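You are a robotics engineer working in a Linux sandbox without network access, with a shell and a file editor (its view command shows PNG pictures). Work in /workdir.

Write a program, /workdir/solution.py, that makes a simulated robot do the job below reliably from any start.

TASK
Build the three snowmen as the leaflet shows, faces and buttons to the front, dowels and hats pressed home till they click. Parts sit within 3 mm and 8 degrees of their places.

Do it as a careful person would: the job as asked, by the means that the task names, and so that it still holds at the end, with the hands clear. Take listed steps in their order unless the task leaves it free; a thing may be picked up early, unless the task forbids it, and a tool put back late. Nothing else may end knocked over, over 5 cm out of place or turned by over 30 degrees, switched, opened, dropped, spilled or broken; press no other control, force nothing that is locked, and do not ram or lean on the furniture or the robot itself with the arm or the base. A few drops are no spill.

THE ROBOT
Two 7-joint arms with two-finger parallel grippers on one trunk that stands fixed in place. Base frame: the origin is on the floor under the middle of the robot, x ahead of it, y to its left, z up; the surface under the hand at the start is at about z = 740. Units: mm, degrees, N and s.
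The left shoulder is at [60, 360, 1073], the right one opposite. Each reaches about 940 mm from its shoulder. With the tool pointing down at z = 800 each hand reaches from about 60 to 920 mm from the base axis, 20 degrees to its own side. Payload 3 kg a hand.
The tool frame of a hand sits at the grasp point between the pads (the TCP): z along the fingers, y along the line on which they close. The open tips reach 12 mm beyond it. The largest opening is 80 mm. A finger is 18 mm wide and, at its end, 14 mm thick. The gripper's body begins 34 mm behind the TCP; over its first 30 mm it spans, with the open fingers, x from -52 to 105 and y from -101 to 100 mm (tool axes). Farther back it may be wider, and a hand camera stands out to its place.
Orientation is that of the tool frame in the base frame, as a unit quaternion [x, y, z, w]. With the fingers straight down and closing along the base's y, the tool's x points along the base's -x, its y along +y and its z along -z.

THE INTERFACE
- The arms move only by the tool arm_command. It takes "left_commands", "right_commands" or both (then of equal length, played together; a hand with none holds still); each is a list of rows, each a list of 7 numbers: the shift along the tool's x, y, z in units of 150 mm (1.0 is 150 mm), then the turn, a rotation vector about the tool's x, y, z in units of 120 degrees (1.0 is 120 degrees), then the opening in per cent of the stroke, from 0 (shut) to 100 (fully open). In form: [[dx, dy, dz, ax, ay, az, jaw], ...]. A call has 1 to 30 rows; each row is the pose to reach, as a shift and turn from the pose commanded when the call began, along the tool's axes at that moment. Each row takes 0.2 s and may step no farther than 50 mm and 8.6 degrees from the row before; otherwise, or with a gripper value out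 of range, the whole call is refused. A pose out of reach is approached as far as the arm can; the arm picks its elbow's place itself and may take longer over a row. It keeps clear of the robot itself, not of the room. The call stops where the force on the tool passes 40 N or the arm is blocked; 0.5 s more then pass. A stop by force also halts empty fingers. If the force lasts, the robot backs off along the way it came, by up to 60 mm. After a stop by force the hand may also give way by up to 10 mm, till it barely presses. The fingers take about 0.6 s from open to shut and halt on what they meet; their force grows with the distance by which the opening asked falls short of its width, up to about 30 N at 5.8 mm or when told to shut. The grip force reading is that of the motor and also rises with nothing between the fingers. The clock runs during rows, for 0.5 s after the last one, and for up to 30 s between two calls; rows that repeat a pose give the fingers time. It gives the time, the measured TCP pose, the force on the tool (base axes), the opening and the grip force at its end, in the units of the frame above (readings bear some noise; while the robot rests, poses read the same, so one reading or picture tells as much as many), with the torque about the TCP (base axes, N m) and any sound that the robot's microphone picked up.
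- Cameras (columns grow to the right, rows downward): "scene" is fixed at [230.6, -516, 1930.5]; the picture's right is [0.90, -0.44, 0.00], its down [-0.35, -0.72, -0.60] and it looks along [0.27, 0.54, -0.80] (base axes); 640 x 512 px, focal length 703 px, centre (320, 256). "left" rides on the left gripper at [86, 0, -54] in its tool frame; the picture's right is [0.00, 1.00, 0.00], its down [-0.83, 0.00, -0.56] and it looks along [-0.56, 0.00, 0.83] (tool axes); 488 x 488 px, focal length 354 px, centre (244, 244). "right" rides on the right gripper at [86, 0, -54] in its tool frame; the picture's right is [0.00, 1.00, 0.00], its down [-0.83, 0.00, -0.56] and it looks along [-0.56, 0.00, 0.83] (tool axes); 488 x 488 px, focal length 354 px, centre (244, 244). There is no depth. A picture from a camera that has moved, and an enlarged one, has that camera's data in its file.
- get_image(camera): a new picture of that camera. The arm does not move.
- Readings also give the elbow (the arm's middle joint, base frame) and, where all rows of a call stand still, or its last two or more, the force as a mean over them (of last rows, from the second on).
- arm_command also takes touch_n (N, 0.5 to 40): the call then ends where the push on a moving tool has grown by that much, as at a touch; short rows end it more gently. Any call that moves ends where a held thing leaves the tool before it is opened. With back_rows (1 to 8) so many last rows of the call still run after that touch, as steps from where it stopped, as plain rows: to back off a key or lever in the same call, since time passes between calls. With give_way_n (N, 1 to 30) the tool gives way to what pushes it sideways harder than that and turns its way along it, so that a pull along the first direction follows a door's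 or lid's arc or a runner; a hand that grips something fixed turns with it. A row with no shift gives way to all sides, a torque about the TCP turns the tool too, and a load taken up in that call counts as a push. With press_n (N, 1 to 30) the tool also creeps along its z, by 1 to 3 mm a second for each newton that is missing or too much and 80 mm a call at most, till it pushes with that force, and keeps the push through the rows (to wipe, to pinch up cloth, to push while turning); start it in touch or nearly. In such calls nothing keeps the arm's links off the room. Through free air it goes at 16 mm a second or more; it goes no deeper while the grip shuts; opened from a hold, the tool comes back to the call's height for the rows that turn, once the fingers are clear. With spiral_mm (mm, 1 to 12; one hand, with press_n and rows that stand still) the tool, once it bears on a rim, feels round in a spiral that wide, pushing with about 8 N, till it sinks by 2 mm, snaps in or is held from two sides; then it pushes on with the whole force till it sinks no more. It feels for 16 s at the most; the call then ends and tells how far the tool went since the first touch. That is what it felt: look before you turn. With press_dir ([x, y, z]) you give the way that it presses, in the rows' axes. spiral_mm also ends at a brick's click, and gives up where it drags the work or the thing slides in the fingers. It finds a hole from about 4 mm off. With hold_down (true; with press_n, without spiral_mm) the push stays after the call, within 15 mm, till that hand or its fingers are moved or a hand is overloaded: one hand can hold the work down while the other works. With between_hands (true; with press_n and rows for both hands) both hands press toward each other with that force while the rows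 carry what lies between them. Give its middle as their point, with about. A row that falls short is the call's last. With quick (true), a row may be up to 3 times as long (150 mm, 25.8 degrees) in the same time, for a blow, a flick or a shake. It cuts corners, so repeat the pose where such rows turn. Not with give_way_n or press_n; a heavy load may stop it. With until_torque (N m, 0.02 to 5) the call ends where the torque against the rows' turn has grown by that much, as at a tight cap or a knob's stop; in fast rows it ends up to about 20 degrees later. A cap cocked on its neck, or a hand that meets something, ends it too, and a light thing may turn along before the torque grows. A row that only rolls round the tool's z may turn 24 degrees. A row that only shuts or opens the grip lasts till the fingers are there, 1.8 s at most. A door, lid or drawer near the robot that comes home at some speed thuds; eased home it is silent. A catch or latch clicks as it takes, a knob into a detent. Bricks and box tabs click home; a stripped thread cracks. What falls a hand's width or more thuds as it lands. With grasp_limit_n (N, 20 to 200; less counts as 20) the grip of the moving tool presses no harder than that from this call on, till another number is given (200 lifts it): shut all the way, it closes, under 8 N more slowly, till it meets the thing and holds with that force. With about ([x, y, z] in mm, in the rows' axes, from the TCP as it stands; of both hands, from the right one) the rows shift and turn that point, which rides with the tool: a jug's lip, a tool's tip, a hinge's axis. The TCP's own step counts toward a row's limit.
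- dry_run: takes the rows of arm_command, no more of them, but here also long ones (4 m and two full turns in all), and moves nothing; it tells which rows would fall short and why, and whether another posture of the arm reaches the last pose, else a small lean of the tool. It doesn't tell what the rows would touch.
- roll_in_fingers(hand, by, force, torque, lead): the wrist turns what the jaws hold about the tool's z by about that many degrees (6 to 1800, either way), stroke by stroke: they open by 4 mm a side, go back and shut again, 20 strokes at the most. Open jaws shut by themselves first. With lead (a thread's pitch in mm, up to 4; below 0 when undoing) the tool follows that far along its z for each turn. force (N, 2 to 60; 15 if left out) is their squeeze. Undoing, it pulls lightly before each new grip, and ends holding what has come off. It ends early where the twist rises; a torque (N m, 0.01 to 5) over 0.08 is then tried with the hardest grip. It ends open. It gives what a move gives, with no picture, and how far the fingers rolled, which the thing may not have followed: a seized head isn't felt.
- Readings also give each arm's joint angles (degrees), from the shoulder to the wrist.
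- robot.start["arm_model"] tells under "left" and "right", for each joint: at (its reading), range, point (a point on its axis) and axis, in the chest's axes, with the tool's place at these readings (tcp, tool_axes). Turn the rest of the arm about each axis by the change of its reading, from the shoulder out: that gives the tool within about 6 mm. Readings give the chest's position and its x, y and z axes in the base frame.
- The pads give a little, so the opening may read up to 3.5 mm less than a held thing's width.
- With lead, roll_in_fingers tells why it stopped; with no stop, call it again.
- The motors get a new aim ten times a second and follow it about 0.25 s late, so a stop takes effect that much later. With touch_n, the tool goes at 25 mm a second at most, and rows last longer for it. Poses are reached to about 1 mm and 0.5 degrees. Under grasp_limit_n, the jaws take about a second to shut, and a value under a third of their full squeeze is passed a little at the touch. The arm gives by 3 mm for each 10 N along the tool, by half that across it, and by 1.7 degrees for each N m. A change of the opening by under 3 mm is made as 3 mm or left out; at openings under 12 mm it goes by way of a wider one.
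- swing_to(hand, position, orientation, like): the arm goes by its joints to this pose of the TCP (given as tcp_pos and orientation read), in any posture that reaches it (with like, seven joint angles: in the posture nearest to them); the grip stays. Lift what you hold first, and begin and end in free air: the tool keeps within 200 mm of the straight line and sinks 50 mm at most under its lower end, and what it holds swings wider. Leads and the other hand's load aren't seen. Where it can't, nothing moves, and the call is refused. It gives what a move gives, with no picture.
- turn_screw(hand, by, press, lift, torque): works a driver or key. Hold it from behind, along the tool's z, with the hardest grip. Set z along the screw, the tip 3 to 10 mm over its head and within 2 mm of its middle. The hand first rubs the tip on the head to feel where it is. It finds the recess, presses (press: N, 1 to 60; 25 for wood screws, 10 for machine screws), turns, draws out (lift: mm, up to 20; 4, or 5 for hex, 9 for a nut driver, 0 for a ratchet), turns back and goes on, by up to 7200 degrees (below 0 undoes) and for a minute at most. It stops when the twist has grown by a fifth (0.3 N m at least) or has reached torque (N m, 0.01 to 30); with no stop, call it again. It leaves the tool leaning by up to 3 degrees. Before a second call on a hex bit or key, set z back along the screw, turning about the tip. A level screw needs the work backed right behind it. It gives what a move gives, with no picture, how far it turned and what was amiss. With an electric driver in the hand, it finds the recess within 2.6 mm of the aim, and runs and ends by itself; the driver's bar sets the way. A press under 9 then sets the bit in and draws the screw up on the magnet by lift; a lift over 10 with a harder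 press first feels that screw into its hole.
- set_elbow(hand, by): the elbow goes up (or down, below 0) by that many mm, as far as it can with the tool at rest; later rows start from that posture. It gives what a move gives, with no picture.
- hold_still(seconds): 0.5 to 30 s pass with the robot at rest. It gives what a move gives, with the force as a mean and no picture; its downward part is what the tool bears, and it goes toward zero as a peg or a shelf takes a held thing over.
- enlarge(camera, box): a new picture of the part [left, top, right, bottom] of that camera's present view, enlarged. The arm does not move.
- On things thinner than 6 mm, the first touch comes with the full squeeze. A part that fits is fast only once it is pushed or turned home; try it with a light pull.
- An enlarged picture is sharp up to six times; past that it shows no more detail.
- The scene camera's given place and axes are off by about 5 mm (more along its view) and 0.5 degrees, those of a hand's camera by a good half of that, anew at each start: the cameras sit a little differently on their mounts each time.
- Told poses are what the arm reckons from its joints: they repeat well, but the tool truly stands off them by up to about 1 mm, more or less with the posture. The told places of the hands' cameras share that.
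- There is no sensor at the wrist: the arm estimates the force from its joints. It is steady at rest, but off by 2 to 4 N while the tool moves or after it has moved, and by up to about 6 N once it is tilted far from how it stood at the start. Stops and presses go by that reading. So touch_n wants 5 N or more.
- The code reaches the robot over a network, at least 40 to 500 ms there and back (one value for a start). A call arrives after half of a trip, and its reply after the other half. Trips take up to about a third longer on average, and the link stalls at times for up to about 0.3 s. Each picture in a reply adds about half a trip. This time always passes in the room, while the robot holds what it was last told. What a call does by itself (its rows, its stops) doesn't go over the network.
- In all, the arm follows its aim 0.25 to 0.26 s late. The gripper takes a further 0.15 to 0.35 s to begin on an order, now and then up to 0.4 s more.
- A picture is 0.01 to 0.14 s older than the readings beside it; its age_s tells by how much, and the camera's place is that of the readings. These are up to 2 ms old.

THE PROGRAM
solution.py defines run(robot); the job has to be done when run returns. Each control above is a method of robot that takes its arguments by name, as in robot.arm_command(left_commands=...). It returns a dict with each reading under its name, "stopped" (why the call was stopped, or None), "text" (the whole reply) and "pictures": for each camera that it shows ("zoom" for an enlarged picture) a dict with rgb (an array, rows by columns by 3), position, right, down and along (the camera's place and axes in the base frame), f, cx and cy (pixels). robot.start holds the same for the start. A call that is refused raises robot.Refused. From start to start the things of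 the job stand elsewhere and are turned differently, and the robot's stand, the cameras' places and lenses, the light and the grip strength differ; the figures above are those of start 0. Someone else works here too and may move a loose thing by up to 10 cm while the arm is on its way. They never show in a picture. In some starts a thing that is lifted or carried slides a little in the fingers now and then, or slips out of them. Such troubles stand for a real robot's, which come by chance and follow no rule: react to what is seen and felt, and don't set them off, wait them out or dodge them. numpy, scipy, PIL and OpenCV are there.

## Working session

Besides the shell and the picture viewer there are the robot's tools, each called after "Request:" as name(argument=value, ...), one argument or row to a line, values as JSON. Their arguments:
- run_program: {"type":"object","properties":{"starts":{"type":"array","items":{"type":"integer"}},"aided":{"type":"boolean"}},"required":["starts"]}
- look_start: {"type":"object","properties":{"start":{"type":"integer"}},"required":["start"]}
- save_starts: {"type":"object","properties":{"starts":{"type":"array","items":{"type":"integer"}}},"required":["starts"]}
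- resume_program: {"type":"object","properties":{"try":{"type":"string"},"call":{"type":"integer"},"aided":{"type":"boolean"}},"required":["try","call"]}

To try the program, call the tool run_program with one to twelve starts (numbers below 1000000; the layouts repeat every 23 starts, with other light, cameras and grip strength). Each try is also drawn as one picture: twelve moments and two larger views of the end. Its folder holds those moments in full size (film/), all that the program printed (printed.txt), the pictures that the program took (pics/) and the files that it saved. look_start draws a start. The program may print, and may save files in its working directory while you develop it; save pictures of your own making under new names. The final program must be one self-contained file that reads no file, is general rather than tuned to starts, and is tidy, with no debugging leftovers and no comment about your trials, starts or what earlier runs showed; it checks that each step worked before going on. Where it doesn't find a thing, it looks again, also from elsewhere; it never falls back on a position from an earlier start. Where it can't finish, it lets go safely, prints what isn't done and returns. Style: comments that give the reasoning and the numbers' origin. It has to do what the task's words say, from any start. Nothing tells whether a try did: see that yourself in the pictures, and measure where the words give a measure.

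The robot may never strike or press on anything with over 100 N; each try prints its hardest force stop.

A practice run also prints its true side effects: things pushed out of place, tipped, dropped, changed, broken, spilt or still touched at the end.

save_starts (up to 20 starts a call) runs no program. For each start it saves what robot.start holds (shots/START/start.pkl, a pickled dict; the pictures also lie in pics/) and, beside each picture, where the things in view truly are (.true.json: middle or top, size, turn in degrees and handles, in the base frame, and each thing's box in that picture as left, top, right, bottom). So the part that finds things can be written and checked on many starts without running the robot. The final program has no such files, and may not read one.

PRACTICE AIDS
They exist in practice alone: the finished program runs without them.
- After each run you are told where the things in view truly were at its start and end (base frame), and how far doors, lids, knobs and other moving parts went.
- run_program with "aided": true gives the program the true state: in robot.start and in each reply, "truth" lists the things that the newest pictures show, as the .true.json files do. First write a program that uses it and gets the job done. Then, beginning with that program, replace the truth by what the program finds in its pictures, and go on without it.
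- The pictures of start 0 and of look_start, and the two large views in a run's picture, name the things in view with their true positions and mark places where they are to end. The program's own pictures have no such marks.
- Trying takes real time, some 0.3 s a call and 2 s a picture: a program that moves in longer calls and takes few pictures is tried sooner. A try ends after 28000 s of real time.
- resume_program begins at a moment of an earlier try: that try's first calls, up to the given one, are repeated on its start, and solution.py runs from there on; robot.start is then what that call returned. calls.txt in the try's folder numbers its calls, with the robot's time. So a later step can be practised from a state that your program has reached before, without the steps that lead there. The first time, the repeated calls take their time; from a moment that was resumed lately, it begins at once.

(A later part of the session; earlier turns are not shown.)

```bash
cd /workdir; cat src/00_head.py src/a_kin.py src/b_parts.py src/c_world.py
```

```text
"""Builds the three bead snowmen of the leaflet.

Order (the leaflet's): dowels, balls, bellies, scarves, heads, hats, each colour on its own socket.
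Every part is found in the hand cameras' pictures, taken with a grasp that a collision model shows
to be free both where the part lies and where it goes, measured again in the fingers, set in place
and checked. A part that lies the wrong way for that is first set down better on a free spot.
Units: mm, degrees, N.
"""
from collections import namedtuple
from copy import copy
from itertools import product

import cv2
import numpy as np
from scipy.optimize import least_squares
from scipy.sparse.csgraph import dijkstra
from scipy.spatial.distance import cdist
from scipy.spatial.transform import Rotation

X, Y, Z = np.eye(3)


# ---------------------------------------------------------------- geometry

def unit(v):
    v = np.asarray(v, float)
    return v / np.maximum(np.linalg.norm(v, axis=-1, keepdims=True), 1e-9)


def turn(axis, degrees):
    """Rotation matrices about an axis; takes one angle or many."""
    vector = np.asarray(degrees, float)[..., None] * unit(axis)
    matrices = Rotation.from_rotvec(vector.reshape(-1, 3), degrees=True).as_matrix()
    return matrices.reshape(vector.shape[:-1] + (3, 3))


def turn_between(a, b):
    """Rotation vector (degrees, base axes) that takes orientation a to orientation b."""
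    relative = b @ np.swapaxes(a, -1, -2)
    vector = Rotation.from_matrix(relative.reshape(-1, 3, 3)).as_rotvec(degrees=True)
    return vector.reshape(relative.shape[:-2] + (3,))


def align(a, b):
    """The least rotations that take directions a to directions b."""
    axis = np.cross(a, b)
    return turn(axis + 1e-7 * np.cross(a, (0.6, 0.8, 0.01)), angle(a, b))


def upright(R):
    """The nearest orientation whose z points straight up."""
    return align(R[:, 2], Z) @ R


def angle(a, b):
    return np.degrees(np.arccos(np.clip(np.sum(unit(a) * unit(b), axis=-1), -1, 1)))


def grid(*values):
    """All combinations of the values, as one flat array for each."""
    return [array.ravel() for array in np.meshgrid(*values, indexing='ij')]


class Chain:
    """Kinematics of one arm, from the model that the robot tells. Works on many postures at once."""

    def __init__(self, model, chest_position, chest_axes):
        chest = np.array(chest_axes, float).T
        self.at = np.array(model['at'], float)
        self.low, self.high = np.array(model['range'], float).T
        self.points = np.array(model['point']) @ chest.T + chest_position
        self.axes = unit(np.array(model['axis']) @ chest.T)
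        self.tcp = chest @ model['tcp'] + chest_position
        self.tool_axes = Rotation.from_matrix(chest @ np.array(model['tool_axes']).T).as_matrix()
        self.cross = np.array([np.cross(np.eye(3), axis) for axis in self.axes])

    def links(self, q):
        """Rigid motion (rotations, shifts) of each link away from the model's own posture."""
        change = np.radians(np.atleast_2d(q) - self.at)[..., None, None]
        local = np.eye(3) + np.sin(change) * self.cross + (1 - np.cos(change)) * (self.cross @ self.cross)
        R, t = np.empty_like(local), np.empty(local.shape[:3])
        last_R, last_t = np.eye(3), np.zeros(3)
        for i, point in enumerate(self.points):
            R[:, i] = last_R @ local[:, i]
            t[:, i] = last_t + last_R @ point - R[:, i] @ point
            last_R, last_t = R[:, i], t[:, i]
        return R, t

    def tool(self, q):
        R, t = self.links(q)
        return R[:, 6] @ self.tcp + t[:, 6], R[:, 6] @ self.tool_axes

    def solve(self, q, p, R, rounds=25, keep=0.0):
        """Damped least squares from postures q to tool poses (p, R), `keep` degrees inside the joint ranges.

        Returns the postures and what they miss the poses by (mm; a degree counts as 3.5 mm).
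        """
        q = np.atleast_2d(q).astype(float)
        low, high = self.low + keep, self.high - keep
        for i in range(rounds + 1):
            LR, Lt = self.links(q)
            tcp = LR[:, 6] @ self.tcp + Lt[:, 6]
            error = np.hstack([p - tcp, 200 * np.radians(turn_between(LR[:, 6] @ self.tool_axes, R))])
            miss = np.linalg.norm(error, axis=1)
            if i == rounds or miss.max() < 0.05:
                return q, miss
            axes = np.einsum('nijk,ik->nij', LR, self.axes)
            arms = tcp[:, None] - np.einsum('nijk,ik->nij', LR, self.points) - Lt
            J = np.concatenate([np.cross(axes, arms), 200 * axes], axis=2)
            for _ in range(2):
                system = np.swapaxes(J, 1, 2) @ J + 30 * np.eye(6)
                step = np.degrees(J @ np.linalg.solve(system, error[..., None]))[..., 0]
                J = J * ~((q <= low) & (step < 0) | (q >= high) & (step > 0))[..., None]
            step /= np.maximum(1, np.abs(step).max(axis=1, keepdims=True) / 25)
            q = np.clip(q + step, low, high)


# ---------------------------------------------------------------- the kit

COLOURS = ('red', 'green', 'blue')
BEADS = ('ball', 'belly', 'head')
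STEPS = ('dowel', 'ball', 'belly', 'scarf', 'head', 'hat')

# Sizes of the kit's parts, measured in enlarged pictures.
SOCKET_ALONG = {'red': 86.5, 'green': -3.5, 'blue': -86.5}     # from the middle of the base, to its left
SOCKET_RING, SOCKET_DEPTH = 12.0, 15.0                         # radius of the painted ring; depth of the hole
DOWEL_LENGTH = {'red': 155.0, 'green': 137.0, 'blue': 120.0}
DOWEL_RADIUS, DOWEL_PAINT = 4.0, 32.0
BEAD_DIAMETER = {'red': (55, 45, 36), 'green': (47, 38, 31), 'blue': (39, 32, 27)}
BEAD_FLAT, BEAD_MOUTH = 0.89, 6.15                             # height over diameter; radius of the countersink
SCARF_RADIUS, SCARF_HEIGHT = {'red': 18.0, 'green': 15.8, 'blue': 14.0}, 8.0
HAT_SIZE = {'red': (19.3, 12.0, 26.0), 'green': (17.6, 10.9, 23.5), 'blue': (15.9, 9.7, 21.0)}  # brim, crown, height
HAT_BRIM = 3.0


def circle(radius, count):
    return radius * direction(np.arange(count) * 360 / count, 0)


def direction(azimuth, elevation):
    a, e = np.radians(azimuth), np.radians(elevation)
    return np.stack(np.broadcast_arrays(np.cos(e) * np.cos(a), np.cos(e) * np.sin(a), np.sin(e)), axis=-1)


class Piece:
    """A convex solid of revolution of one material, from its profile of (height, radius) pairs."""

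    def __init__(self, material, profile):
        self.material, self.profile = material, profile
        self.span = profile[0][0], profile[-1][0]
        self.points = np.vstack([circle(r, 40) + h * Z for h, r in profile])

    def raised(self, by):
        return Piece(self.material, [(h + by, r) for h, r in self.profile])


def disc(material, radius):
    return [Piece(material, [(0, radius), (0.01, radius)])]


class Shape:
    """One part of the kit. Its frame has z up along the hole and, for beads, x out of the face.

    pieces: what it looks like; balls: spheres (x, y, z, radius) that stand for it in collision tests;
    low, high: its ends along z; grips: (height, width) where the fingers can close on it;
    rests: the tilts at which it lies still on a table; marks: (material, place) of a bead's spots.
    """

    def __init__(self, kind, colour):
        self.kind, self.colour, self.name = kind, colour, f'{colour} {kind}'
        self.is_bead, self.clicks, self.is_soft = kind in BEADS, kind in ('dowel', 'hat'), kind == 'scarf'
        {'dowel': self.dowel, 'scarf': self.scarf, 'hat': self.hat}.get(kind, self.bead)()
        self.points = np.vstack([piece.points for piece in self.pieces])
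        self.low, self.high = self.points[:, 2].min(), self.points[:, 2].max()
        self.balls = np.array(self.balls, float)
        self.radius = self.points[:, 0].max()

    def stand(self, R):
        """Height of the origin over the surface that the part lies on, when turned so."""
        return -(R[..., 2, :] @ self.points.T).min(axis=-1)

    def dowel(self):
        """The origin is the middle of the painted tip."""
        r, top = DOWEL_RADIUS, DOWEL_PAINT / 2
        foot = top - DOWEL_LENGTH[self.colour]
        self.pieces = [Piece(None, [(foot, r - 1.2), (foot + 1.5, r), (-top, r)]),
                       Piece(self.colour, [(-top, r), (top - 2.5, r), (top, r - 1.8)])]
        self.balls = [(0, 0, h, r + 0.3) for h in np.linspace(foot + r + 0.3, top - r, 26)]
        self.grips, self.rests = [(0, 2 * r), (-20, 2 * r)], [90]

    def scarf(self):
        r, h = SCARF_RADIUS[self.colour], SCARF_HEIGHT / 2
        self.pieces = [Piece(self.colour, [(-h, r - 1.8), (1.8 - h, r), (h - 1.8, r), (h, r - 1.8)])]
        self.balls = [(*point, h) for point in circle(r - h, 12)]
        self.grips, self.rests = [(0, 2 * r)], [0]

    def hat(self):
        """The origin is the middle of the crown's black upper part."""
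        brim, crown, height = HAT_SIZE[self.colour]
        band = HAT_BRIM + 0.35 * (height - HAT_BRIM)
        low = -(band + height) / 2
        self.pieces = [Piece('black', [(low, brim), (low + HAT_BRIM, brim)]),
                       Piece(self.colour, [(low + HAT_BRIM, crown), (low + band, crown)]),
                       Piece('black', [(low + band, crown - 0.3), (low + height - 0.8, crown + 0.2),
                                       (low + height, crown - 0.6)])]
        self.balls = [(0, 0, low + height / 2, min(crown, height / 2))]
        self.balls += [(*point + (low + 1.5) * Z, 1.5) for point in circle(brim - 1.5, 28)]
        self.balls += [(*point + (low + height - 4) * Z, 4) for point in circle(crown - 3.7, 8)]
        self.grips = [(0, 2 * crown), (low + HAT_BRIM / 2, 2 * brim)]
        self.rests = [0, 90 + np.degrees(np.arctan2(brim - crown, height - HAT_BRIM)), 180]

    def bead(self):
        """A sphere about the origin, cut flat at both ends. Its side is faceted, so it also rests aslant."""
        r = BEAD_DIAMETER[self.colour][BEADS.index(self.kind)] / 2
        angles = np.linspace(-1, 1, 17) * np.arcsin(BEAD_FLAT)
        self.pieces = [Piece('white', list(zip(r * np.sin(angles), r * np.cos(angles))))]
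        self.balls = [(0, 0, 0, r)]
        self.grips, self.rests = [(0, 2 * r)], [0, 42, 67, 90, 113, 138, 180]
        spots = {'ball': [(0, 9)], 'belly': [(0, 36), (0, 9), (0, -17)], 'head': [(-45, -2), (45, -2)]}[self.kind]
        self.marks = [(self.colour, (r + 1.2) * direction(*spot)) for spot in spots]
        if self.kind == 'head':
            self.marks += [('black', (r + 1) * direction(side, 19.3)) for side in (-22, 22)]
            self.marks += [('orange', (r + 4.2) * direction(0, -2))]
            self.balls += [(r + 2, 0, 0, 3), (r + 6, 0, 0, 2), (r + 10, 0, 0, 1.5)]


SHAPES = {(kind, colour): Shape(kind, colour) for kind in STEPS for colour in COLOURS}
BEAD_SHAPES = [shape for shape in SHAPES.values() if shape.is_bead]


# ---------------------------------------------------------------- the bench, and what may collide

class Box:
    """A box from its x, y and z ranges, turned by `lean` degrees about y through its middle."""

    def __init__(self, x, y, z, lean=0.0):
        ranges = np.array([x, y, z], float)
        self.middle, self.half, self.axes = ranges.mean(axis=1), np.abs(np.diff(ranges)[:, 0]) / 2, turn(Y, lean)

    def distance(self, points):
        """Distance of points from the box; below zero inside it."""
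        beyond = np.abs((points - self.middle) @ self.axes) - self.half
        outside = np.maximum(beyond, 0)
        return np.sqrt(np.einsum('...i,...i', outside, outside)) + np.minimum(beyond.max(axis=-1), 0)

    def entry(self, origin, rays, grown=0.0):
        """How far along each ray from the origin the box begins; inf where the ray passes it."""
        start, rays = (origin - self.middle) @ self.axes, rays @ self.axes + 1e-9
        a, b = (-self.half - grown - start) / rays, (self.half + grown - start) / rays
        near, far = np.minimum(a, b).max(axis=-1), np.maximum(a, b).min(axis=-1)
        return np.where((near < far) & (near > 0), near, np.inf)

    def grid(self, spacing=np.inf):
        """Its corners, and points along its edges."""
        ticks = [np.linspace(-1, 1, 2 + int(2 * half / spacing)) for half in self.half]
        points = np.stack(np.meshgrid(*ticks), axis=-1).reshape(-1, 3)
        return self.middle + (points[(np.abs(points) == 1).sum(axis=1) >= 2] * self.half) @ self.axes.T


# The fixed furniture, measured in pictures from the middle of the snowmen's base (x back, y left).
TABLE_TOP, BASE_TOP = 740.0, 770.0
SURFACES = [Box((-1000, 1000), (-1500, 1500), (0, TABLE_TOP)),
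            Box((-113, 210), (-440, 440), (0, 749)),                          # work board
            Box((-40, 40), (-130, 130), (0, BASE_TOP)),
            *(Box((137, 153), (y - 8, y + 8), (0, 756)) for y in (-70, 0, 70))]  # the scarves' stands
RACK_TOP, RACK_FLOOR, RACK_HOLES = 772.0, 753.0, (-379.5, -319.5, -259.5)
RACK = Box((127, 163), (-407, -231), (0, RACK_TOP))
OBSTACLES = [RACK,
             Box((-52, 52), (-145, 145), (0, 761)),                           # stops round the base
             Box((-1000, 1000), (536, 900), (0, 2500)),                       # left wall
             Box((445, 900), (-1500, 1500), (0, 2500)),                       # back wall
             Box((303, 363), (-252, 135), (712, 1012), lean=28.7),            # leaflet
             Box((265, 500), (-1500, 300), (1020, 1115)),                     # chalk shelf
             Box((-700, 60), (425, 600), (1255, 1350)),                       # coat pegs
             Box((225, 430), (265, 465), (0, 775)),                           # crumpled cloth
             Box((235, 400), (325, 410), (0, 805)),
             Box((262, 400), (305, 430), (0, 848)),
             Box((-20, 430), (-900, -455), (0, 790))]                         # towel
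TABLE_RANGE = np.array([(-375, 430), (-620, 520)])

# The hand in its tool frame: the spans that the robot tells, refined from pictures.
HAND = [Box((-20.5, 20.5), (-101, 101), (-56, -34)), Box((-26, 26), (-101, 101), (-80, -56)),
        Box((-32, 32), (-104, 101), (-107, -80)), Box((-45, 45), (-45, 45), (-160, -107)),
        Box((-32, 32), (-104, 84), (-145, -107)), Box((-52, -20), (-16, 16), (-80, -44)),
        Box((81, 105), (-13, 13), (-76, -52), lean=-34),                      # camera
        Box((28, 84), (-5, 5), (-86.5, -76.5), lean=-22)]                     # its stalk
HAND_POINTS = np.vstack([box.grid(30) for box in HAND])
CAMERA_PLACE, CAMERA_LEAN = np.array([86.0, 0, -54]), 34.2
WIDEST = 80.0


def fingers(gap):
    """The two fingertips and the two finger bodies at that opening."""
    return [Box(x, side * (gap / 2 + np.array(y)), z) for side in (-1, 1)
            for x, y, z in [((-9, 9), (0, 14), (-6, 12)), ((-10.5, 10.5), (3, 26), (-34, -6))]]


def hand_axes(azimuth, pitch, roll=0.0):
    """Tool axes with the camera's side toward `azimuth` and the fingers leaning that way by `pitch`."""
    return turn(Z, azimuth) @ turn(X, roll) @ turn(-Y, pitch) @ np.diag([1.0, -1, -1])


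def carried(balls, p, R):
    """Spheres (x, y, z, radius) given in a frame, at one or many poses of that frame."""
    centres = np.asarray(p)[..., None, :] + balls[:, :3] @ np.swapaxes(R, -1, -2)
    return np.concatenate([centres, np.broadcast_to(balls[:, 3:], centres.shape[:-1] + (1,))], axis=-1)


def between(balls, others):
    """Least distance of each set of spheres (n, m, 4) from the other spheres."""
    flat = balls.reshape(-1, 4)
    apart = cdist(flat[:, :3], others[:, :3]) - flat[:, 3:] - others[:, 3]
    return apart.reshape(len(balls), -1).min(axis=1, initial=FAR)


FAR = 60.0      # clearances beyond this are of no interest


class Thing:
    """A part on the bench. Till a bead's spots are seen, its shape is a guess by size and its turn is open."""

    def __init__(self, shape, p, R):
        self.shape, self.p, self.R = shape, p, R
        self.named = self.oriented = not shape.is_bead
        self.built = False
        self.pixel = np.inf         # pixel size (mm) of the finest picture that has placed it
        self.hint = None            # the way its face seemed to look in a distant picture
        self.examined = False       # whether it has been looked at closely where it now lies
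        self.moves = 0              # how often it has been set down anew

    def balls(self):
        return carried(self.shape.balls if self.oriented else self.shape.balls[:1], self.p, self.R)


class Bench:
    """Where the base and the parts are."""

    def __init__(self):
        self.origin, self.axes = np.zeros(3), np.eye(3)
        self.things = []

    def local(self, points):
        return (points - self.origin) @ self.axes

    def point(self, x, y, z):
        return self.origin + self.axes @ np.array([x, y, z], float)

    def socket(self, colour):
        return self.point(0, SOCKET_ALONG[colour], BASE_TOP)

    def ground(self, points):
        """Height of the surface under the points."""
        xy = self.local(points)[..., :2]
        return np.max([(box.middle[2] + box.half[2]) * (np.abs(xy - box.middle[:2]) < box.half[:2]).all(axis=-1)
                       for box in SURFACES], axis=0)

    def on_table(self, points):
        xy = self.local(points)[..., :2]
        return ((xy > TABLE_RANGE[:, 0]) & (xy < TABLE_RANGE[:, 1])).all(axis=-1)

    def seat(self, shape):
        """The pose that the leaflet gives a part; a bead's face looks to the base's front."""
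        below = [SHAPES[kind, shape.colour] for kind in STEPS[1:STEPS.index(shape.kind)]]
        foot = -SOCKET_DEPTH if shape.kind == 'dowel' else sum(part.high - part.low for part in below)
        return self.socket(shape.colour) + (foot - shape.low) * Z, self.axes @ turn(Z, 180)

    def stack(self, colour):
        """The parts that a snowman has so far, in the leaflet's order."""
        return sorted((thing for thing in self.things if thing.built and thing.shape.colour == colour),
                      key=lambda thing: STEPS.index(thing.shape.kind))

    def engaged(self, thing, depth=2.0):
        """Whether a part is on its dowel, or a dowel in its socket, by that many mm at least."""
        shape, seat = thing.shape, self.seat(thing.shape)[0]
        mouth = BASE_TOP if shape.kind == 'dowel' else BASE_TOP - SOCKET_DEPTH + DOWEL_LENGTH[shape.colour]
        return np.linalg.norm((thing.p - seat)[:2]) < 7 and seat[2] - 8 < thing.p[2] < mouth - shape.low - depth

    def balls(self, skip=()):
        return np.vstack([np.zeros((0, 4))] + [thing.balls() for thing in self.things if thing not in skip])

    def room(self, balls, boxes=SURFACES + OBSTACLES):
        """Least distance of each set of spheres (n, m, 4) from the furniture."""
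        centres, radii = self.local(balls[..., :3]), balls[..., 3]
        middles = centres.mean(axis=1)
        extent = (np.linalg.norm(centres - middles[:, None], axis=2) + radii).max(axis=1)
        least = np.full(len(balls), FAR)
        for box in boxes:
            near = box.distance(middles) - extent < least
            least[near] = np.minimum(least[near], (box.distance(centres[near]) - radii[near]).min(axis=1))
        return least

    def hand_room(self, p, R, gap, skip=()):
        """Least distance of the hand, at each pose, from the furniture and the parts."""
        boxes = HAND + fingers(gap)
        points = np.vstack([HAND_POINTS] + [box.grid(10) for box in boxes[len(HAND):]])
        least = self.room(carried(np.column_stack([points, np.zeros(len(points))]), p, R))
        balls = self.balls(skip)
        pose, ball = np.nonzero(cdist(p - 55 * R[:, :, 2], balls[:, :3]) - balls[:, 3] < 140 + least[:, None])
        local = np.einsum('ni,nij->nj', balls[ball, :3] - p[pose], R[pose])
        np.minimum.at(least, pose, np.min([box.distance(local) for box in boxes], axis=0) - balls[ball, 3])
        return least
```

```bash
cd /workdir; cat src/f_arm.py src/g_plan.py
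```

```text
# ---------------------------------------------------------------- one arm

class Trouble(Exception):
    """A step went wrong; the job looks again and tries anew."""


class Arm:
    """Moves one arm clear of the bench, and takes pictures with its camera."""

    # Starting postures for the search: three elbow swivels, both wrist bends, three rolls of the hand.
    SEEDS = np.array([(-swivel, 20, swivel, 115, bend, 50, roll)
                      for swivel in (-35, 0, 35) for bend in (-50, 50) for roll in (-165, -45, 75)], float)

    def __init__(self, robot, side, bench):
        self.robot, self.side, self.bench = robot, side, bench
        start = robot.start
        self.chain = Chain(start['arm_model'][side], start['chest position'], start['chest axes'])
        self.limbs = self.limb_spheres()
        self.other = None
        self.mount = np.zeros(6)
        # The open fingers, which are white, show in the lower corners of the hand camera's picture.
        rgb = start['pictures'][side]['rgb']
        self.white = np.median(np.hstack([rgb[405:425, 2:12], rgb[405:425, 476:486]]).reshape(-1, 3), axis=0)
        self.held = self.hold = None        # the thing in the fingers, and its pose in the tool frame
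        self.pick = None                    # where and how it was taken
        self.jaw = self.gripped = WIDEST    # the opening asked for, and that read at the last grasp
        self.read(start)
        self.aim = self.p, self.R

    def limb_spheres(self):
        """Spheres round the links, as (link, spheres in the model's posture); sizes from pictures."""
        points, axes = self.chain.points, self.chain.axes
        shoulder, bend, elbow, wrist, flange = points[[1, 2, 3, 5, 6]]
        forearm = axes[4] * np.sign(axes[4] @ (wrist - elbow))
        back = -self.chain.tool_axes[:, 2]
        return [(2, np.array([(*shoulder + (bend - shoulder) * share, 65) for share in (0.5, 0.75, 1)])),
                (3, np.array([(*elbow + side * axes[3], 62) for side in (-50, 50)]
                             + [(*wrist - run * forearm, 62) for run in (240, 310, 380)])),
                (4, np.array([(*wrist - run * forearm - side * axes[5], 50)
                              for run, side in ((0, 0), (0, 75), (80, 75), (160, 50))])),
                (5, np.array([(*flange + run * back, 50) for run in (70, 115)]))]

    def spheres(self, q):
        R, t = self.chain.links(q)
        return np.concatenate([carried(balls, t[:, link], R[:, link]) for link, balls in self.limbs], axis=1)

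    def body(self):
        """Spheres round the whole arm as it stands now."""
        hand = np.array([(0, y, -70, 50) for y in (-65, 0, 65)] + [(0, 0, -15, 55), (85, 0, -65, 30)], float)
        return np.vstack([self.spheres(self.q)[0], carried(hand, self.p, self.R)])

    def read(self, reply):
        self.p = np.array(reply[self.side + '_tcp_pos'], float)
        self.R = Rotation.from_quat(reply[self.side + '_orientation']).as_matrix()
        self.q = np.array(reply[self.side + '_joint angles'], float)
        self.width, self.squeeze = reply[self.side + '_grip_width'], reply[self.side + '_finger_force']
        if self.held:
            self.held.p, self.held.R = self.p + self.R @ self.hold[0], self.R @ self.hold[1]
        return reply

    def has_lost(self):
        """The fingers close further once a hard part has left them; a soft one pushed back with 2 to 4 N."""
        return self.squeeze < 1.2 if self.held.shape.is_soft else self.width < self.gripped / 2

    # ---- planning

    def limb_room(self, q):
        """Clearance of the links, less 15 mm since the elbow doesn't follow the plan exactly."""
        balls = self.spheres(q)
        return np.minimum(self.bench.room(balls), between(balls, np.vstack([self.other.body(), self.bench.balls(
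            [self.held])]))) - 15

    def clearance(self, q):
        """Clearance of the whole arm and what it holds, in each posture."""
        p, R = self.chain.tool(q)
        hand = carried(np.array([(0, y, -60, 75) for y in (-50, 50)], float), p, R)
        least = [self.limb_room(q), between(hand, self.other.body()),
                 self.bench.hand_room(p, R, max(self.jaw, self.width), [self.held])]
        if self.held:
            balls = carried(carried(self.held.shape.balls, *self.hold), p, R)
            least += [self.bench.room(balls), between(balls, self.bench.balls([self.held]))]
        return np.min(least, axis=0)

    def reaches(self, p, R):
        """A quick first test of tool poses, by the wrist, which lies 207 mm behind the TCP.

        It has to be within the 807 mm that the arm's links add up to, and clear of the furniture.
        """
        wrist = p - 207 * R[..., 2]
        room = np.min([box.distance(self.bench.local(wrist)) for box in OBSTACLES], axis=0)
        return (np.linalg.norm(wrist - self.chain.points[1], axis=-1) < 800) & (room > 60)

    def postures(self, p, R, way=()):
        """For each tool pose: a posture that reaches it, and its cost (inf if there is none).

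        With `way`, a list of shifts from the poses, the tool has to pass all these places in straight
        moves, and the posture is that at the last. The cost is seconds of travel plus a toll for strained joints.
        """
        chain = self.chain
        wrist = p - 207 * R[:, :, 2] - chain.points[1]
        heading = np.degrees(np.arctan2(wrist[:, 1], wrist[:, 0])) * chain.axes[0, 2]
        seeds = self.SEEDS + heading[:, None, None] * np.eye(7)[0]
        seeds = np.concatenate([seeds, np.broadcast_to(self.q, (len(p), 1, 7))], axis=1)
        pose = np.repeat(np.nonzero(self.reaches(p, R))[0], seeds.shape[1])
        q, toll = seeds[np.unique(pose)].reshape(-1, 7), np.zeros(len(pose))
        best, cost = np.zeros((len(p), 7)), np.full(len(p), np.inf)
        for i, shift in enumerate([0, *way]):
            if not len(q):
                return best, cost
            q, miss = chain.solve(q, (p + shift)[pose], R[pose], 6 if i else 24, keep=6 if i else 9)
            pose, q, toll = (values[miss < 1] for values in (pose, q, toll))
            if len(q):
                room = self.limb_room(q)
                margin = np.minimum(q - chain.low, chain.high - q)
                strain = (np.maximum(0, 25 - margin) ** 2).sum(axis=1) / 100 + np.maximum(0, 30 - room) / 15
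                toll = np.maximum(toll, strain)
                pose, q, toll = (values[room > 0] for values in (pose, q, toll))
        # Postures near the seeds' plain one keep the elbow up and the moves between them short.
        total = toll + np.abs(q - self.q).max(axis=1, initial=0) / 40 + (np.abs(q[:, 2]) + np.abs(q[:, 4]) / 2) / 60
        for i in np.argsort(-total):
            best[pose[i]], cost[pose[i]] = q[i], total[i]
        return best, cost

    def swing_room(self, a, b):
        """Least clearance while the joints go straight from a to b. Steps of 2 degrees move the hand by up to 30 mm."""
        q = np.linspace(a, b, 3 + int(np.abs(b - a).max() / 2))
        room = self.clearance(q)
        tight = np.minimum(room[1:], room[:-1]) < 30
        if room.min() > 0 and tight.any():
            finer = np.linspace(q[:-1][tight], q[1:][tight], 5)[1:4]
            room = np.append(room, self.clearance(finer.reshape(-1, 7)))
        return room.min()

    def detours(self, goal, spread, random):
        """Postures at both ends of a swing and in between, with the tool raised and moved aside by chance."""
        shares = np.vstack([np.zeros((8, 7)), np.ones((8, 7)), random.uniform(0.1, 0.9, (16, 7))])
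        q = self.q + (goal - self.q) * shares
        p, R = self.chain.tool(q)
        p += random.normal(0, spread, p.shape) + random.uniform(20, 240, (len(p), 1)) * Z
        return self.chain.solve(q + random.normal(0, spread / 8, q.shape), p, R, 8, keep=6)[0]

    def route(self, goal, refused=()):
        """The quickest chain of free swings to a posture. Where it finds none, it tries wider and passes closer."""
        random = np.random.default_rng(len(refused))
        nodes, rooms = np.array([self.q, goal]), {}
        for spread, margin in (0, 18), (20, 18), (50, 18), (70, 14), (90, 10), (90, 7), (120, 4):
            if spread:
                nodes = np.vstack([nodes, self.detours(goal, spread, random)])
            room = self.clearance(nodes)
            seconds = 1.5 + cdist(nodes, nodes, 'chebyshev') / 40       # as timed: 40 degrees a second
            seconds[2 + np.nonzero(room[2:] < margin)[0]] = np.inf
            for ends in refused:
                start, end = cdist(ends, nodes, 'chebyshev') < 4
                seconds[np.ix_(end, start)] = np.inf
            # Only the swings of the best chain so far are tested; 60 tests take about a second.
            for _ in range(60):
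                before = dijkstra(seconds, indices=1, return_predecessors=True)[1]
                if before[0] < 0:
                    break
                path = [0]
                while path[-1] != 1:
                    path.append(before[path[-1]])
                for a, b in zip(path, path[1:]):
                    if (a, b) not in rooms:
                        rooms[a, b] = self.swing_room(nodes[a], nodes[b])
                    if rooms[a, b] < min(margin, room[a] - 1.5, room[b] - 1.5):
                        seconds[b, a] = np.inf
                        break
                else:
                    return [q for a, b in zip(path, path[1:]) for q in self.split(nodes[a], nodes[b])]
        raise Trouble('no free way for the arm')

    def split(self, a, b):
        """A swing in as many parts as keep the tool within the 200 mm aside and 50 mm down that swing_to allows."""
        p = self.chain.tool(np.linspace(a, b, 15))[0]
        if np.linalg.norm(p - np.linspace(p[0], p[-1], 15), axis=1).max() < 170 and p[:, 2].min() > min(p[[0, -1], 2]) - 35:
            return [b]
        return self.split(a, (a + b) / 2) + self.split((a + b) / 2, b)

    # ---- moving

    def swing(self, goal):
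        """Goes through free air to a posture, by another way if the robot refuses one."""
        refused = []
        while len(refused) < 4:
            for q in self.route(goal, refused):
                (p,), (R,) = self.chain.tool(q)
                try:
                    reply = self.read(self.robot.swing_to(hand=self.side, position=p.tolist(), like=q.tolist(),
                                                          orientation=Rotation.from_matrix(R).as_quat().tolist()))
                except self.robot.Refused:
                    refused.append([self.q, q])
                    break
                self.aim = (self.p, self.R) if reply['stopped'] else (p, R)
                if reply['stopped']:
                    raise Trouble(reply['stopped'])
            else:
                return
        raise Trouble('the robot refuses the way')

    def line(self, p, R=None, pace=30.0, jaw=None, **options):
        """Goes straight to a pose by `pace` mm a row at most, there sets the opening if one is given."""
        p0, R0 = self.aim
        R = R0 if R is None else R
        shift, spin = (p - p0) @ R0, turn_between(R0, R) @ R0
        count = int(min(np.ceil(max(np.linalg.norm(shift) / pace, np.linalg.norm(spin) / 6)), 29))
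        steps = [((i + 1) / count, self.jaw) for i in range(count)]
        if jaw is not None or not steps:
            self.jaw = self.jaw if jaw is None else min(jaw, WIDEST)
            steps.append((1, self.jaw))
        rows = [[*(share * shift / 150).tolist(), *(share * spin / 120).tolist(), 100 * float(opening) / WIDEST]
                for share, opening in steps]
        reply = self.read(self.robot.arm_command(**{self.side + '_commands': rows}, **options))
        # Rows count from the pose last commanded; a stop or a press makes that the pose reached.
        self.aim = (self.p, self.R) if reply['stopped'] or 'press_n' in options else (p, R)
        return reply

    def feel(self, p, R=None, force=7, pace=30.0):
        """Goes straight toward a pose till it meets something.

        The force reading jumps by some newtons as a move begins, so a stop far from the goal is tried again.
        """
        last = np.inf
        while True:
            reply = self.line(p, R, pace, touch_n=force)
            left = np.linalg.norm(self.p - p)
            if not reply['stopped'] or left < 3 or left > last - 1.5 or 'left the tool' in reply['stopped']:
                return reply
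            last = left

    def holding(self, p, R):
        """The tool's pose when the part that it holds has this one."""
        tool = R @ self.hold[1].T
        return p - tool @ self.hold[0], tool

    def grip(self, jaw):
        return self.line(self.aim[0], jaw=jaw)

    # ---- looking

    def view(self, point=None, radius=None):
        """A picture from this hand: the whole one, or one enlarged to show `radius` round a point."""
        if point is None:
            reply = self.robot.get_image(camera=self.side)
        else:
            lean = self.R @ turn(Y, -CAMERA_LEAN)
            local = (point - self.p - self.R @ CAMERA_PLACE) @ lean
            half = int(np.clip(354 * (radius + 4) / max(local[2], 1), 42, 244))
            middle = np.clip(244 + 354 * np.array([local[1], -local[0]]) / max(local[2], 1), half, 488 - half)
            left, top = int(middle[0]) - half, int(middle[1]) - half
            reply = self.robot.enlarge(camera=self.side, box=[left, top, left + 2 * half, top + 2 * half])
        return self.seen(reply['pictures'][self.side if point is None else 'zoom'])

    def seen(self, picture):
        """The camera is placed by the tool's reading, so that the arm's own small errors cancel in a grasp."""
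        view = View(dict(picture, position=self.p + self.R @ CAMERA_PLACE), self.mount, self.white)
        for box in fingers(self.width):
            grown = box.middle + (box.grid() - box.middle) * (1 + 1.2 / box.half)
            view.paint(view.robot, self.p + grown @ self.R.T, 1)
        others = self.other.body()
        view.discs(view.robot, others, np.ones(len(others)))
        view.hide(self.bench.balls())
        return view

    def camera_poses(self, point, azimuth, elevation, distance):
        """Tool poses whose camera looks at the point along these headings and dips; both ways up."""
        R = np.concatenate([hand_axes(azimuth + 180, elevation - 90 + CAMERA_LEAN),
                            hand_axes(azimuth, 90 - elevation + CAMERA_LEAN)])
        sight = np.tile(direction(azimuth, -elevation) * np.reshape(distance, (-1, 1)), (2, 1))
        return point - sight - R @ CAMERA_PLACE, R


# ---------------------------------------------------------------- choosing a grasp

# Where on the pads (tool x, y, z) a part may be held: their middle, or nearer the tips to keep those off the table.
PAD_SPOTS = np.array([(0, 0, 3), (0, 0, 6), (-3.5, 0, 6.5), (3.5, 0, 6.5), (0, 0, 8.5), (-5, 0, 9), (5, 0, 9),
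                      (-6, 0, 9.8), (6, 0, 9.8)])
TALLEST_TIP = BASE_TOP - SOCKET_DEPTH + max(DOWEL_LENGTH.values())
HOVER = 55.0        # from this high over a part on the table the open fingers clear all beads


class Holds(namedtuple('Holds', 'p R toll')):
    """Poses of a part in the tool frame, and a toll for each. All tolls and costs are reckoned in seconds."""

    def take(self, rows):
        return Holds(self.p[rows], self.R[rows], self.toll[rows])


def holds_on(thing, level, height, width, cramped):
    """Ways to close the fingers on a part at that height; for a bead, those from above it in orientation `level`.

    In a cramped place a bead may also be taken with the very tips, and with the hand leaning farther to its side.
    """
    shape = thing.shape
    if shape.is_bead:
        pitches = (-36, -24, -12, 0, 12, 24, 33, 39, 45, 51, 57)
        rolls, spots = ((0, -7, 7, -14, 14), PAD_SPOTS[1:7]) if cramped else ((0, -9, 9), PAD_SPOTS[:4])
        R = np.swapaxes(hand_axes(*grid(np.arange(5, 360, 10), pitches, rolls)), 1, 2) @ level
        R = R[np.abs(R[:, 1, 2]) < 0.72]           # not on the flat ends
    else:
        R, spots = turn(Y, np.arange(0, 360, 6)), PAD_SPOTS
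    spot, i = grid(range(len(spots)), range(len(R)))
    p, R = spots[spot] - height * R[i, :, 2], R[i]
    toll = np.sum((spots[spot] - PAD_SPOTS[0]) ** 2, axis=1) / 12 + abs(height) / 10
    if shape.is_bead and thing.oriented:
        # A pad that closes on a button would push the bead askew. So would one that closes on an edge
        # between its twelve facets, which lie round its waist at 15, 45, ... degrees from the face.
        edgewise = np.abs(np.degrees(np.arctan2(R[:, 1, 1], R[:, 1, 0])) % 30 - 15)
        toll += 0.6 * edgewise + 15 * np.abs(R[:, 1, 2]).clip(0, 0.2)
        toll += 4 * (np.abs(R[:, 1] @ unit([place for _, place in shape.marks]).T).max(axis=1) > 0.92)
    # What stands out beyond the pads, a nose or a brim, has to pass the fingers.
    balls = carried(shape.balls if thing.oriented else shape.balls[:1], p, R)
    proud = np.abs(balls[..., 1]) + balls[..., 3] > width / 2 + 0.5
    room = np.min([box.distance(balls[..., :3]) for box in fingers(width)], axis=0) - balls[..., 3]
    return Holds(p, R, toll).take(~(proud & (room < 1.5)).any(axis=1))


def awkwardness(R):
    """A toll for the tool's lean; inf where the camera or the hand's side would be lower than the fingers."""
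    up = R[..., 2, :]
    pitch, roll = np.degrees(np.arctan2(up[..., 0], -up[..., 2])), np.abs(90 - angle(up, Y))
    return np.where((pitch > -39) & (pitch < 67) & (roll < 22), ((pitch - 8) / 35) ** 2 + roll / 10, np.inf)


def tightness(room):
    """A toll for a clearance (mm): none from 6 mm on, and more than a second grasp costs where it is next to nothing."""
    return np.where(room > 0.2, 0.7 * np.maximum(0, 6 - room) ** 2, np.inf)


def rise_from(bench, shape, p):
    """How far a part at p has to rise to be free: on the base, till it is above all dowels."""
    if shape.kind == 'dowel' or min(np.linalg.norm((p - bench.socket(colour))[:2]) for colour in COLOURS) > 8:
        return HOVER
    return max(HOVER, TALLEST_TIP + 14 - p[2] - shape.low)


Choice = namedtuple('Choice', 'cost row p R rise posture')


class Station:
    """Tool poses at one end of a carry: a row for each hold, a column for each pose (p, R) of the part there.

    The tool comes straight down by `rise`, after a level move of `aside` mm toward its camera's side.
    """

    def __init__(self, arm, holds, p, R, gap, rise=HOVER, aside=0.0, skip=(), toll=0.0):
        self.arm, self.gap, self.rise, self.aside, self.skip = arm, gap, rise, aside, skip
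        self.R = R @ np.swapaxes(holds.R, 1, 2)[:, None]
        self.p = p - np.einsum('hvij,hj->hvi', self.R, holds.p)
        self.hope = toll + awkwardness(self.R)
        for height in 0, rise:
            likely = np.isfinite(self.hope)
            self.hope[likely] += np.where(arm.reaches(self.p[likely] + height * Z, self.R[likely]), 0, np.inf)
        likely = np.isfinite(self.hope)
        self.hope[likely] += tightness(arm.bench.hand_room(self.p[likely], self.R[likely], gap, skip))
        self.cost = np.full(self.hope.shape, np.inf)
        self.postures = np.zeros(self.hope.shape + (7,))
        self.solved = np.zeros(self.hope.shape, bool)

    def solve(self, row_toll=0.0, count=120):
        """Works out the arm's postures and the whole way down for the most promising poses not yet solved."""
        rank = np.where(self.solved, np.inf, self.hope + np.reshape(row_toll, (-1, 1)))
        chosen = np.argsort(rank, axis=None)[:min(count, np.isfinite(rank).sum())]
        at = np.unravel_index(chosen, rank.shape)
        p, R, bench = self.p[at], self.R[at], self.arm.bench
        way = [height * Z for height in np.linspace(0, self.rise, 2 + int(self.rise / 60))[1:]]
        way.append(way[-1] - self.aside * unit(R[:, :, 0] * (1, 1, 0)))
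        self.postures[at], seconds = self.arm.postures(p, R, way)
        sweep = [bench.hand_room(p + shift, R, self.gap, self.skip) for shift in [9 * Z, 19 * Z, 32 * Z] + way[:-2]]
        sweep += [bench.hand_room(p + shift, R, WIDEST, self.skip) for shift in way[-2:]]
        self.cost[at] = self.hope[at] + seconds + tightness(np.min(sweep, axis=0)) / 2
        self.solved[at] = True

    def choice(self, row):
        column = self.cost[row].argmin()
        return Choice(self.cost[row, column], row, self.p[row, column], self.R[row, column], self.rise,
                      self.postures[row, column])

    def best(self, row_toll=0.0):
        """The cheapest pose that the arm can take; its cost, which includes the row's toll, is inf if there is none."""
        for _ in range(4):
            self.solve(row_toll)
            total = self.cost.min(axis=1) + row_toll
            if np.isfinite(total.min()):
                break
        return self.choice(total.argmin())._replace(cost=total.min())


def spins(shape):
    """The turns about its axis that leave a part the same."""
    return turn(Z, [0] if shape.is_bead else np.arange(0, 360, 15))


def where_it_lies(arm, thing, holds, gap):
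    R = thing.R if thing.shape.is_bead else hand_level(thing.R[:, 2])
    return Station(arm, holds, thing.p, R @ spins(thing.shape), gap, rise_from(arm.bench, thing.shape, thing.p))


def hand_level(axis):
    """An orientation with that z and a level y, so that fingers along y close level."""
    return turn(Z, np.degrees(np.arctan2(axis[1], axis[0]))) @ turn(Y, angle(axis, Z))


def on_its_seat(arm, thing, holds, gap, rough=False):
    """On the snowman. The hand first stands aside, so that its camera sees the dowel's tip past the part."""
    shape = thing.shape
    p, R = arm.bench.seat(shape)
    aside = 0 if shape.kind == 'dowel' else shape.radius + 32
    low_camera = np.maximum(0, -holds.R[:, :1, 2]) * 10       # it would judge distances badly
    return Station(arm, holds, p, R @ spins(shape), gap, rise_from(arm.bench, shape, p), aside, [thing], low_camera)


def open_spots(arm, thing, count):
    """Places on the table with much room round them, near the base and the part; each with a toll."""
    bench = arm.bench
    x, y = grid(np.arange(-280, 100, 20), np.arange(-400, 440, 20))
    spots = bench.origin + np.column_stack([x, y, 0 * x]) @ bench.axes.T
    ground = bench.ground(spots[:, None] + circle(45, 8))
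    spots[:, 2] = ground[:, 0]
    balls = np.column_stack([spots + 25 * Z, 0 * x])[:, None]
    room = np.min([cdist(balls[:, 0, :3], bench.balls([thing])[:, :3]).min(axis=1, initial=200)]
                  + [box.distance(bench.local(balls[:, 0, :3])) for box in OBSTACLES], axis=0)
    # The arm is handiest some 450 mm from its shoulder, seen from above.
    handy = np.abs(np.linalg.norm((spots - arm.chain.points[1])[:, :2], axis=1) - 450)
    toll = (np.maximum(0, 130 - room) / 20) ** 2 + (handy / 100) ** 2 + np.linalg.norm(spots - thing.p, axis=1) / 300
    toll[(np.ptp(ground, axis=1) > 0) | (room < 60)] = np.inf
    chosen, tolls = [], []
    for _ in range(count):
        chosen.append(spots[toll.argmin()])
        tolls.append(toll.min())
        toll[np.linalg.norm(spots - chosen[-1], axis=1) < 90] = np.inf
    return np.array(chosen), np.array(tolls)


def on_the_table(arm, thing, holds, gap, rough=False):
    """On an open spot, as upright as each hold allows, and turned so that the next grasp is an easy one."""
    shape, rests = thing.shape, np.array(thing.shape.rests)
    # Of all ways to lie at a tilt, the one that leaves the hand nearest to upright.
    up = direction(0, -80) @ holds.R
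    spin = 180 - np.degrees(np.arctan2(up[:, 1], up[:, 0]))
    options = turn(Y, rests) @ turn(Z, spin[:, None] * (rests > 0))
    rest = np.isfinite(awkwardness(options @ np.swapaxes(holds.R, 1, 2)[:, None])).argmax(axis=1)
    # A further grasp takes some 30 s and rights a part by about 90 degrees.
    lying, tilt_toll = options[np.arange(len(rest)), rest], 8 * (rest > 0) + rests[rest] / 3
    spots, spot_tolls = open_spots(arm, thing, 1 if rough else 3)
    spot, yaw = grid(range(len(spots)), np.arange(0, 360, 360 if rough else 15))
    # The next grasp comes aslant from the side of the face, or of the top if the part isn't upright yet.
    ahead = 0 * yaw
    if not rough:
        ahead = arm.postures(spots[spot] + 20 * Z, hand_axes(yaw + 180, 45), [HOVER * Z])[1]
        ahead = np.minimum(ahead - min(ahead.min(), 1e3), 25) / 2
        ahead += tightness(arm.bench.hand_room(spots[spot] + 25 * Z, hand_axes(yaw + 180, 45), WIDEST, [thing]) + 1).clip(0, 12)
    p = spots[spot] + shape.stand(lying)[:, None, None] * Z
    return Station(arm, holds, p, turn(Z, yaw) @ lying[:, None], gap, skip=[thing],
                   toll=tilt_toll[:, None] + spot_tolls[spot] - spot_tolls[0] + ahead)


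Plan = namedtuple('Plan', 'cost pick hold width gap destination')


def plan_carry(arm, thing, destination, cramped):
    """The best grasp that is free both where the part lies and at the destination, or None."""
    plans = []
    level = arm.bench.seat(thing.shape)[1] if destination is on_its_seat else thing.R
    for height, width in thing.shape.grips:
        holds, gap = holds_on(thing, level, height, width, cramped), width + (6 if cramped else 12)
        if not len(holds.p):
            continue
        hope = destination(arm, thing, holds, gap, rough=True).hope.min(axis=1)
        holds, hope = holds.take(np.isfinite(hope)), hope[np.isfinite(hope)]
        pick = where_it_lies(arm, thing, holds, gap)
        for _ in range(5):
            pick.solve(holds.toll + hope)
            so_far = holds.toll + pick.cost.min(axis=1, initial=np.inf)
            rows = np.argsort(so_far + hope)[:min(10, np.isfinite(so_far + hope).sum())]
            if len(rows):
                place = destination(arm, thing, holds.take(rows), gap).best(so_far[rows])
                row, hope[rows] = rows[place.row], np.inf
                if np.isfinite(place.cost):
                    plans.append(Plan(place.cost, pick.choice(row), holds.take(row), width, gap, destination))
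                    break
        if plans:
            break
    return plans[0] if plans else None


def plan_move(arm, thing):
    """Straight to its seat if that is as good as by way of the table, which costs a second grasp; or None."""
    for cramped in False, True:
        direct = plan_carry(arm, thing, on_its_seat, cramped) if thing.named and thing.oriented else None
        detour = 18 + 15 * thing.moves
        if direct and direct.cost < detour + 8:
            return direct
        staged = plan_carry(arm, thing, on_the_table, cramped)
        if direct or staged:
            return direct if not staged or direct and direct.cost < staged.cost + detour else staged
    return None
```

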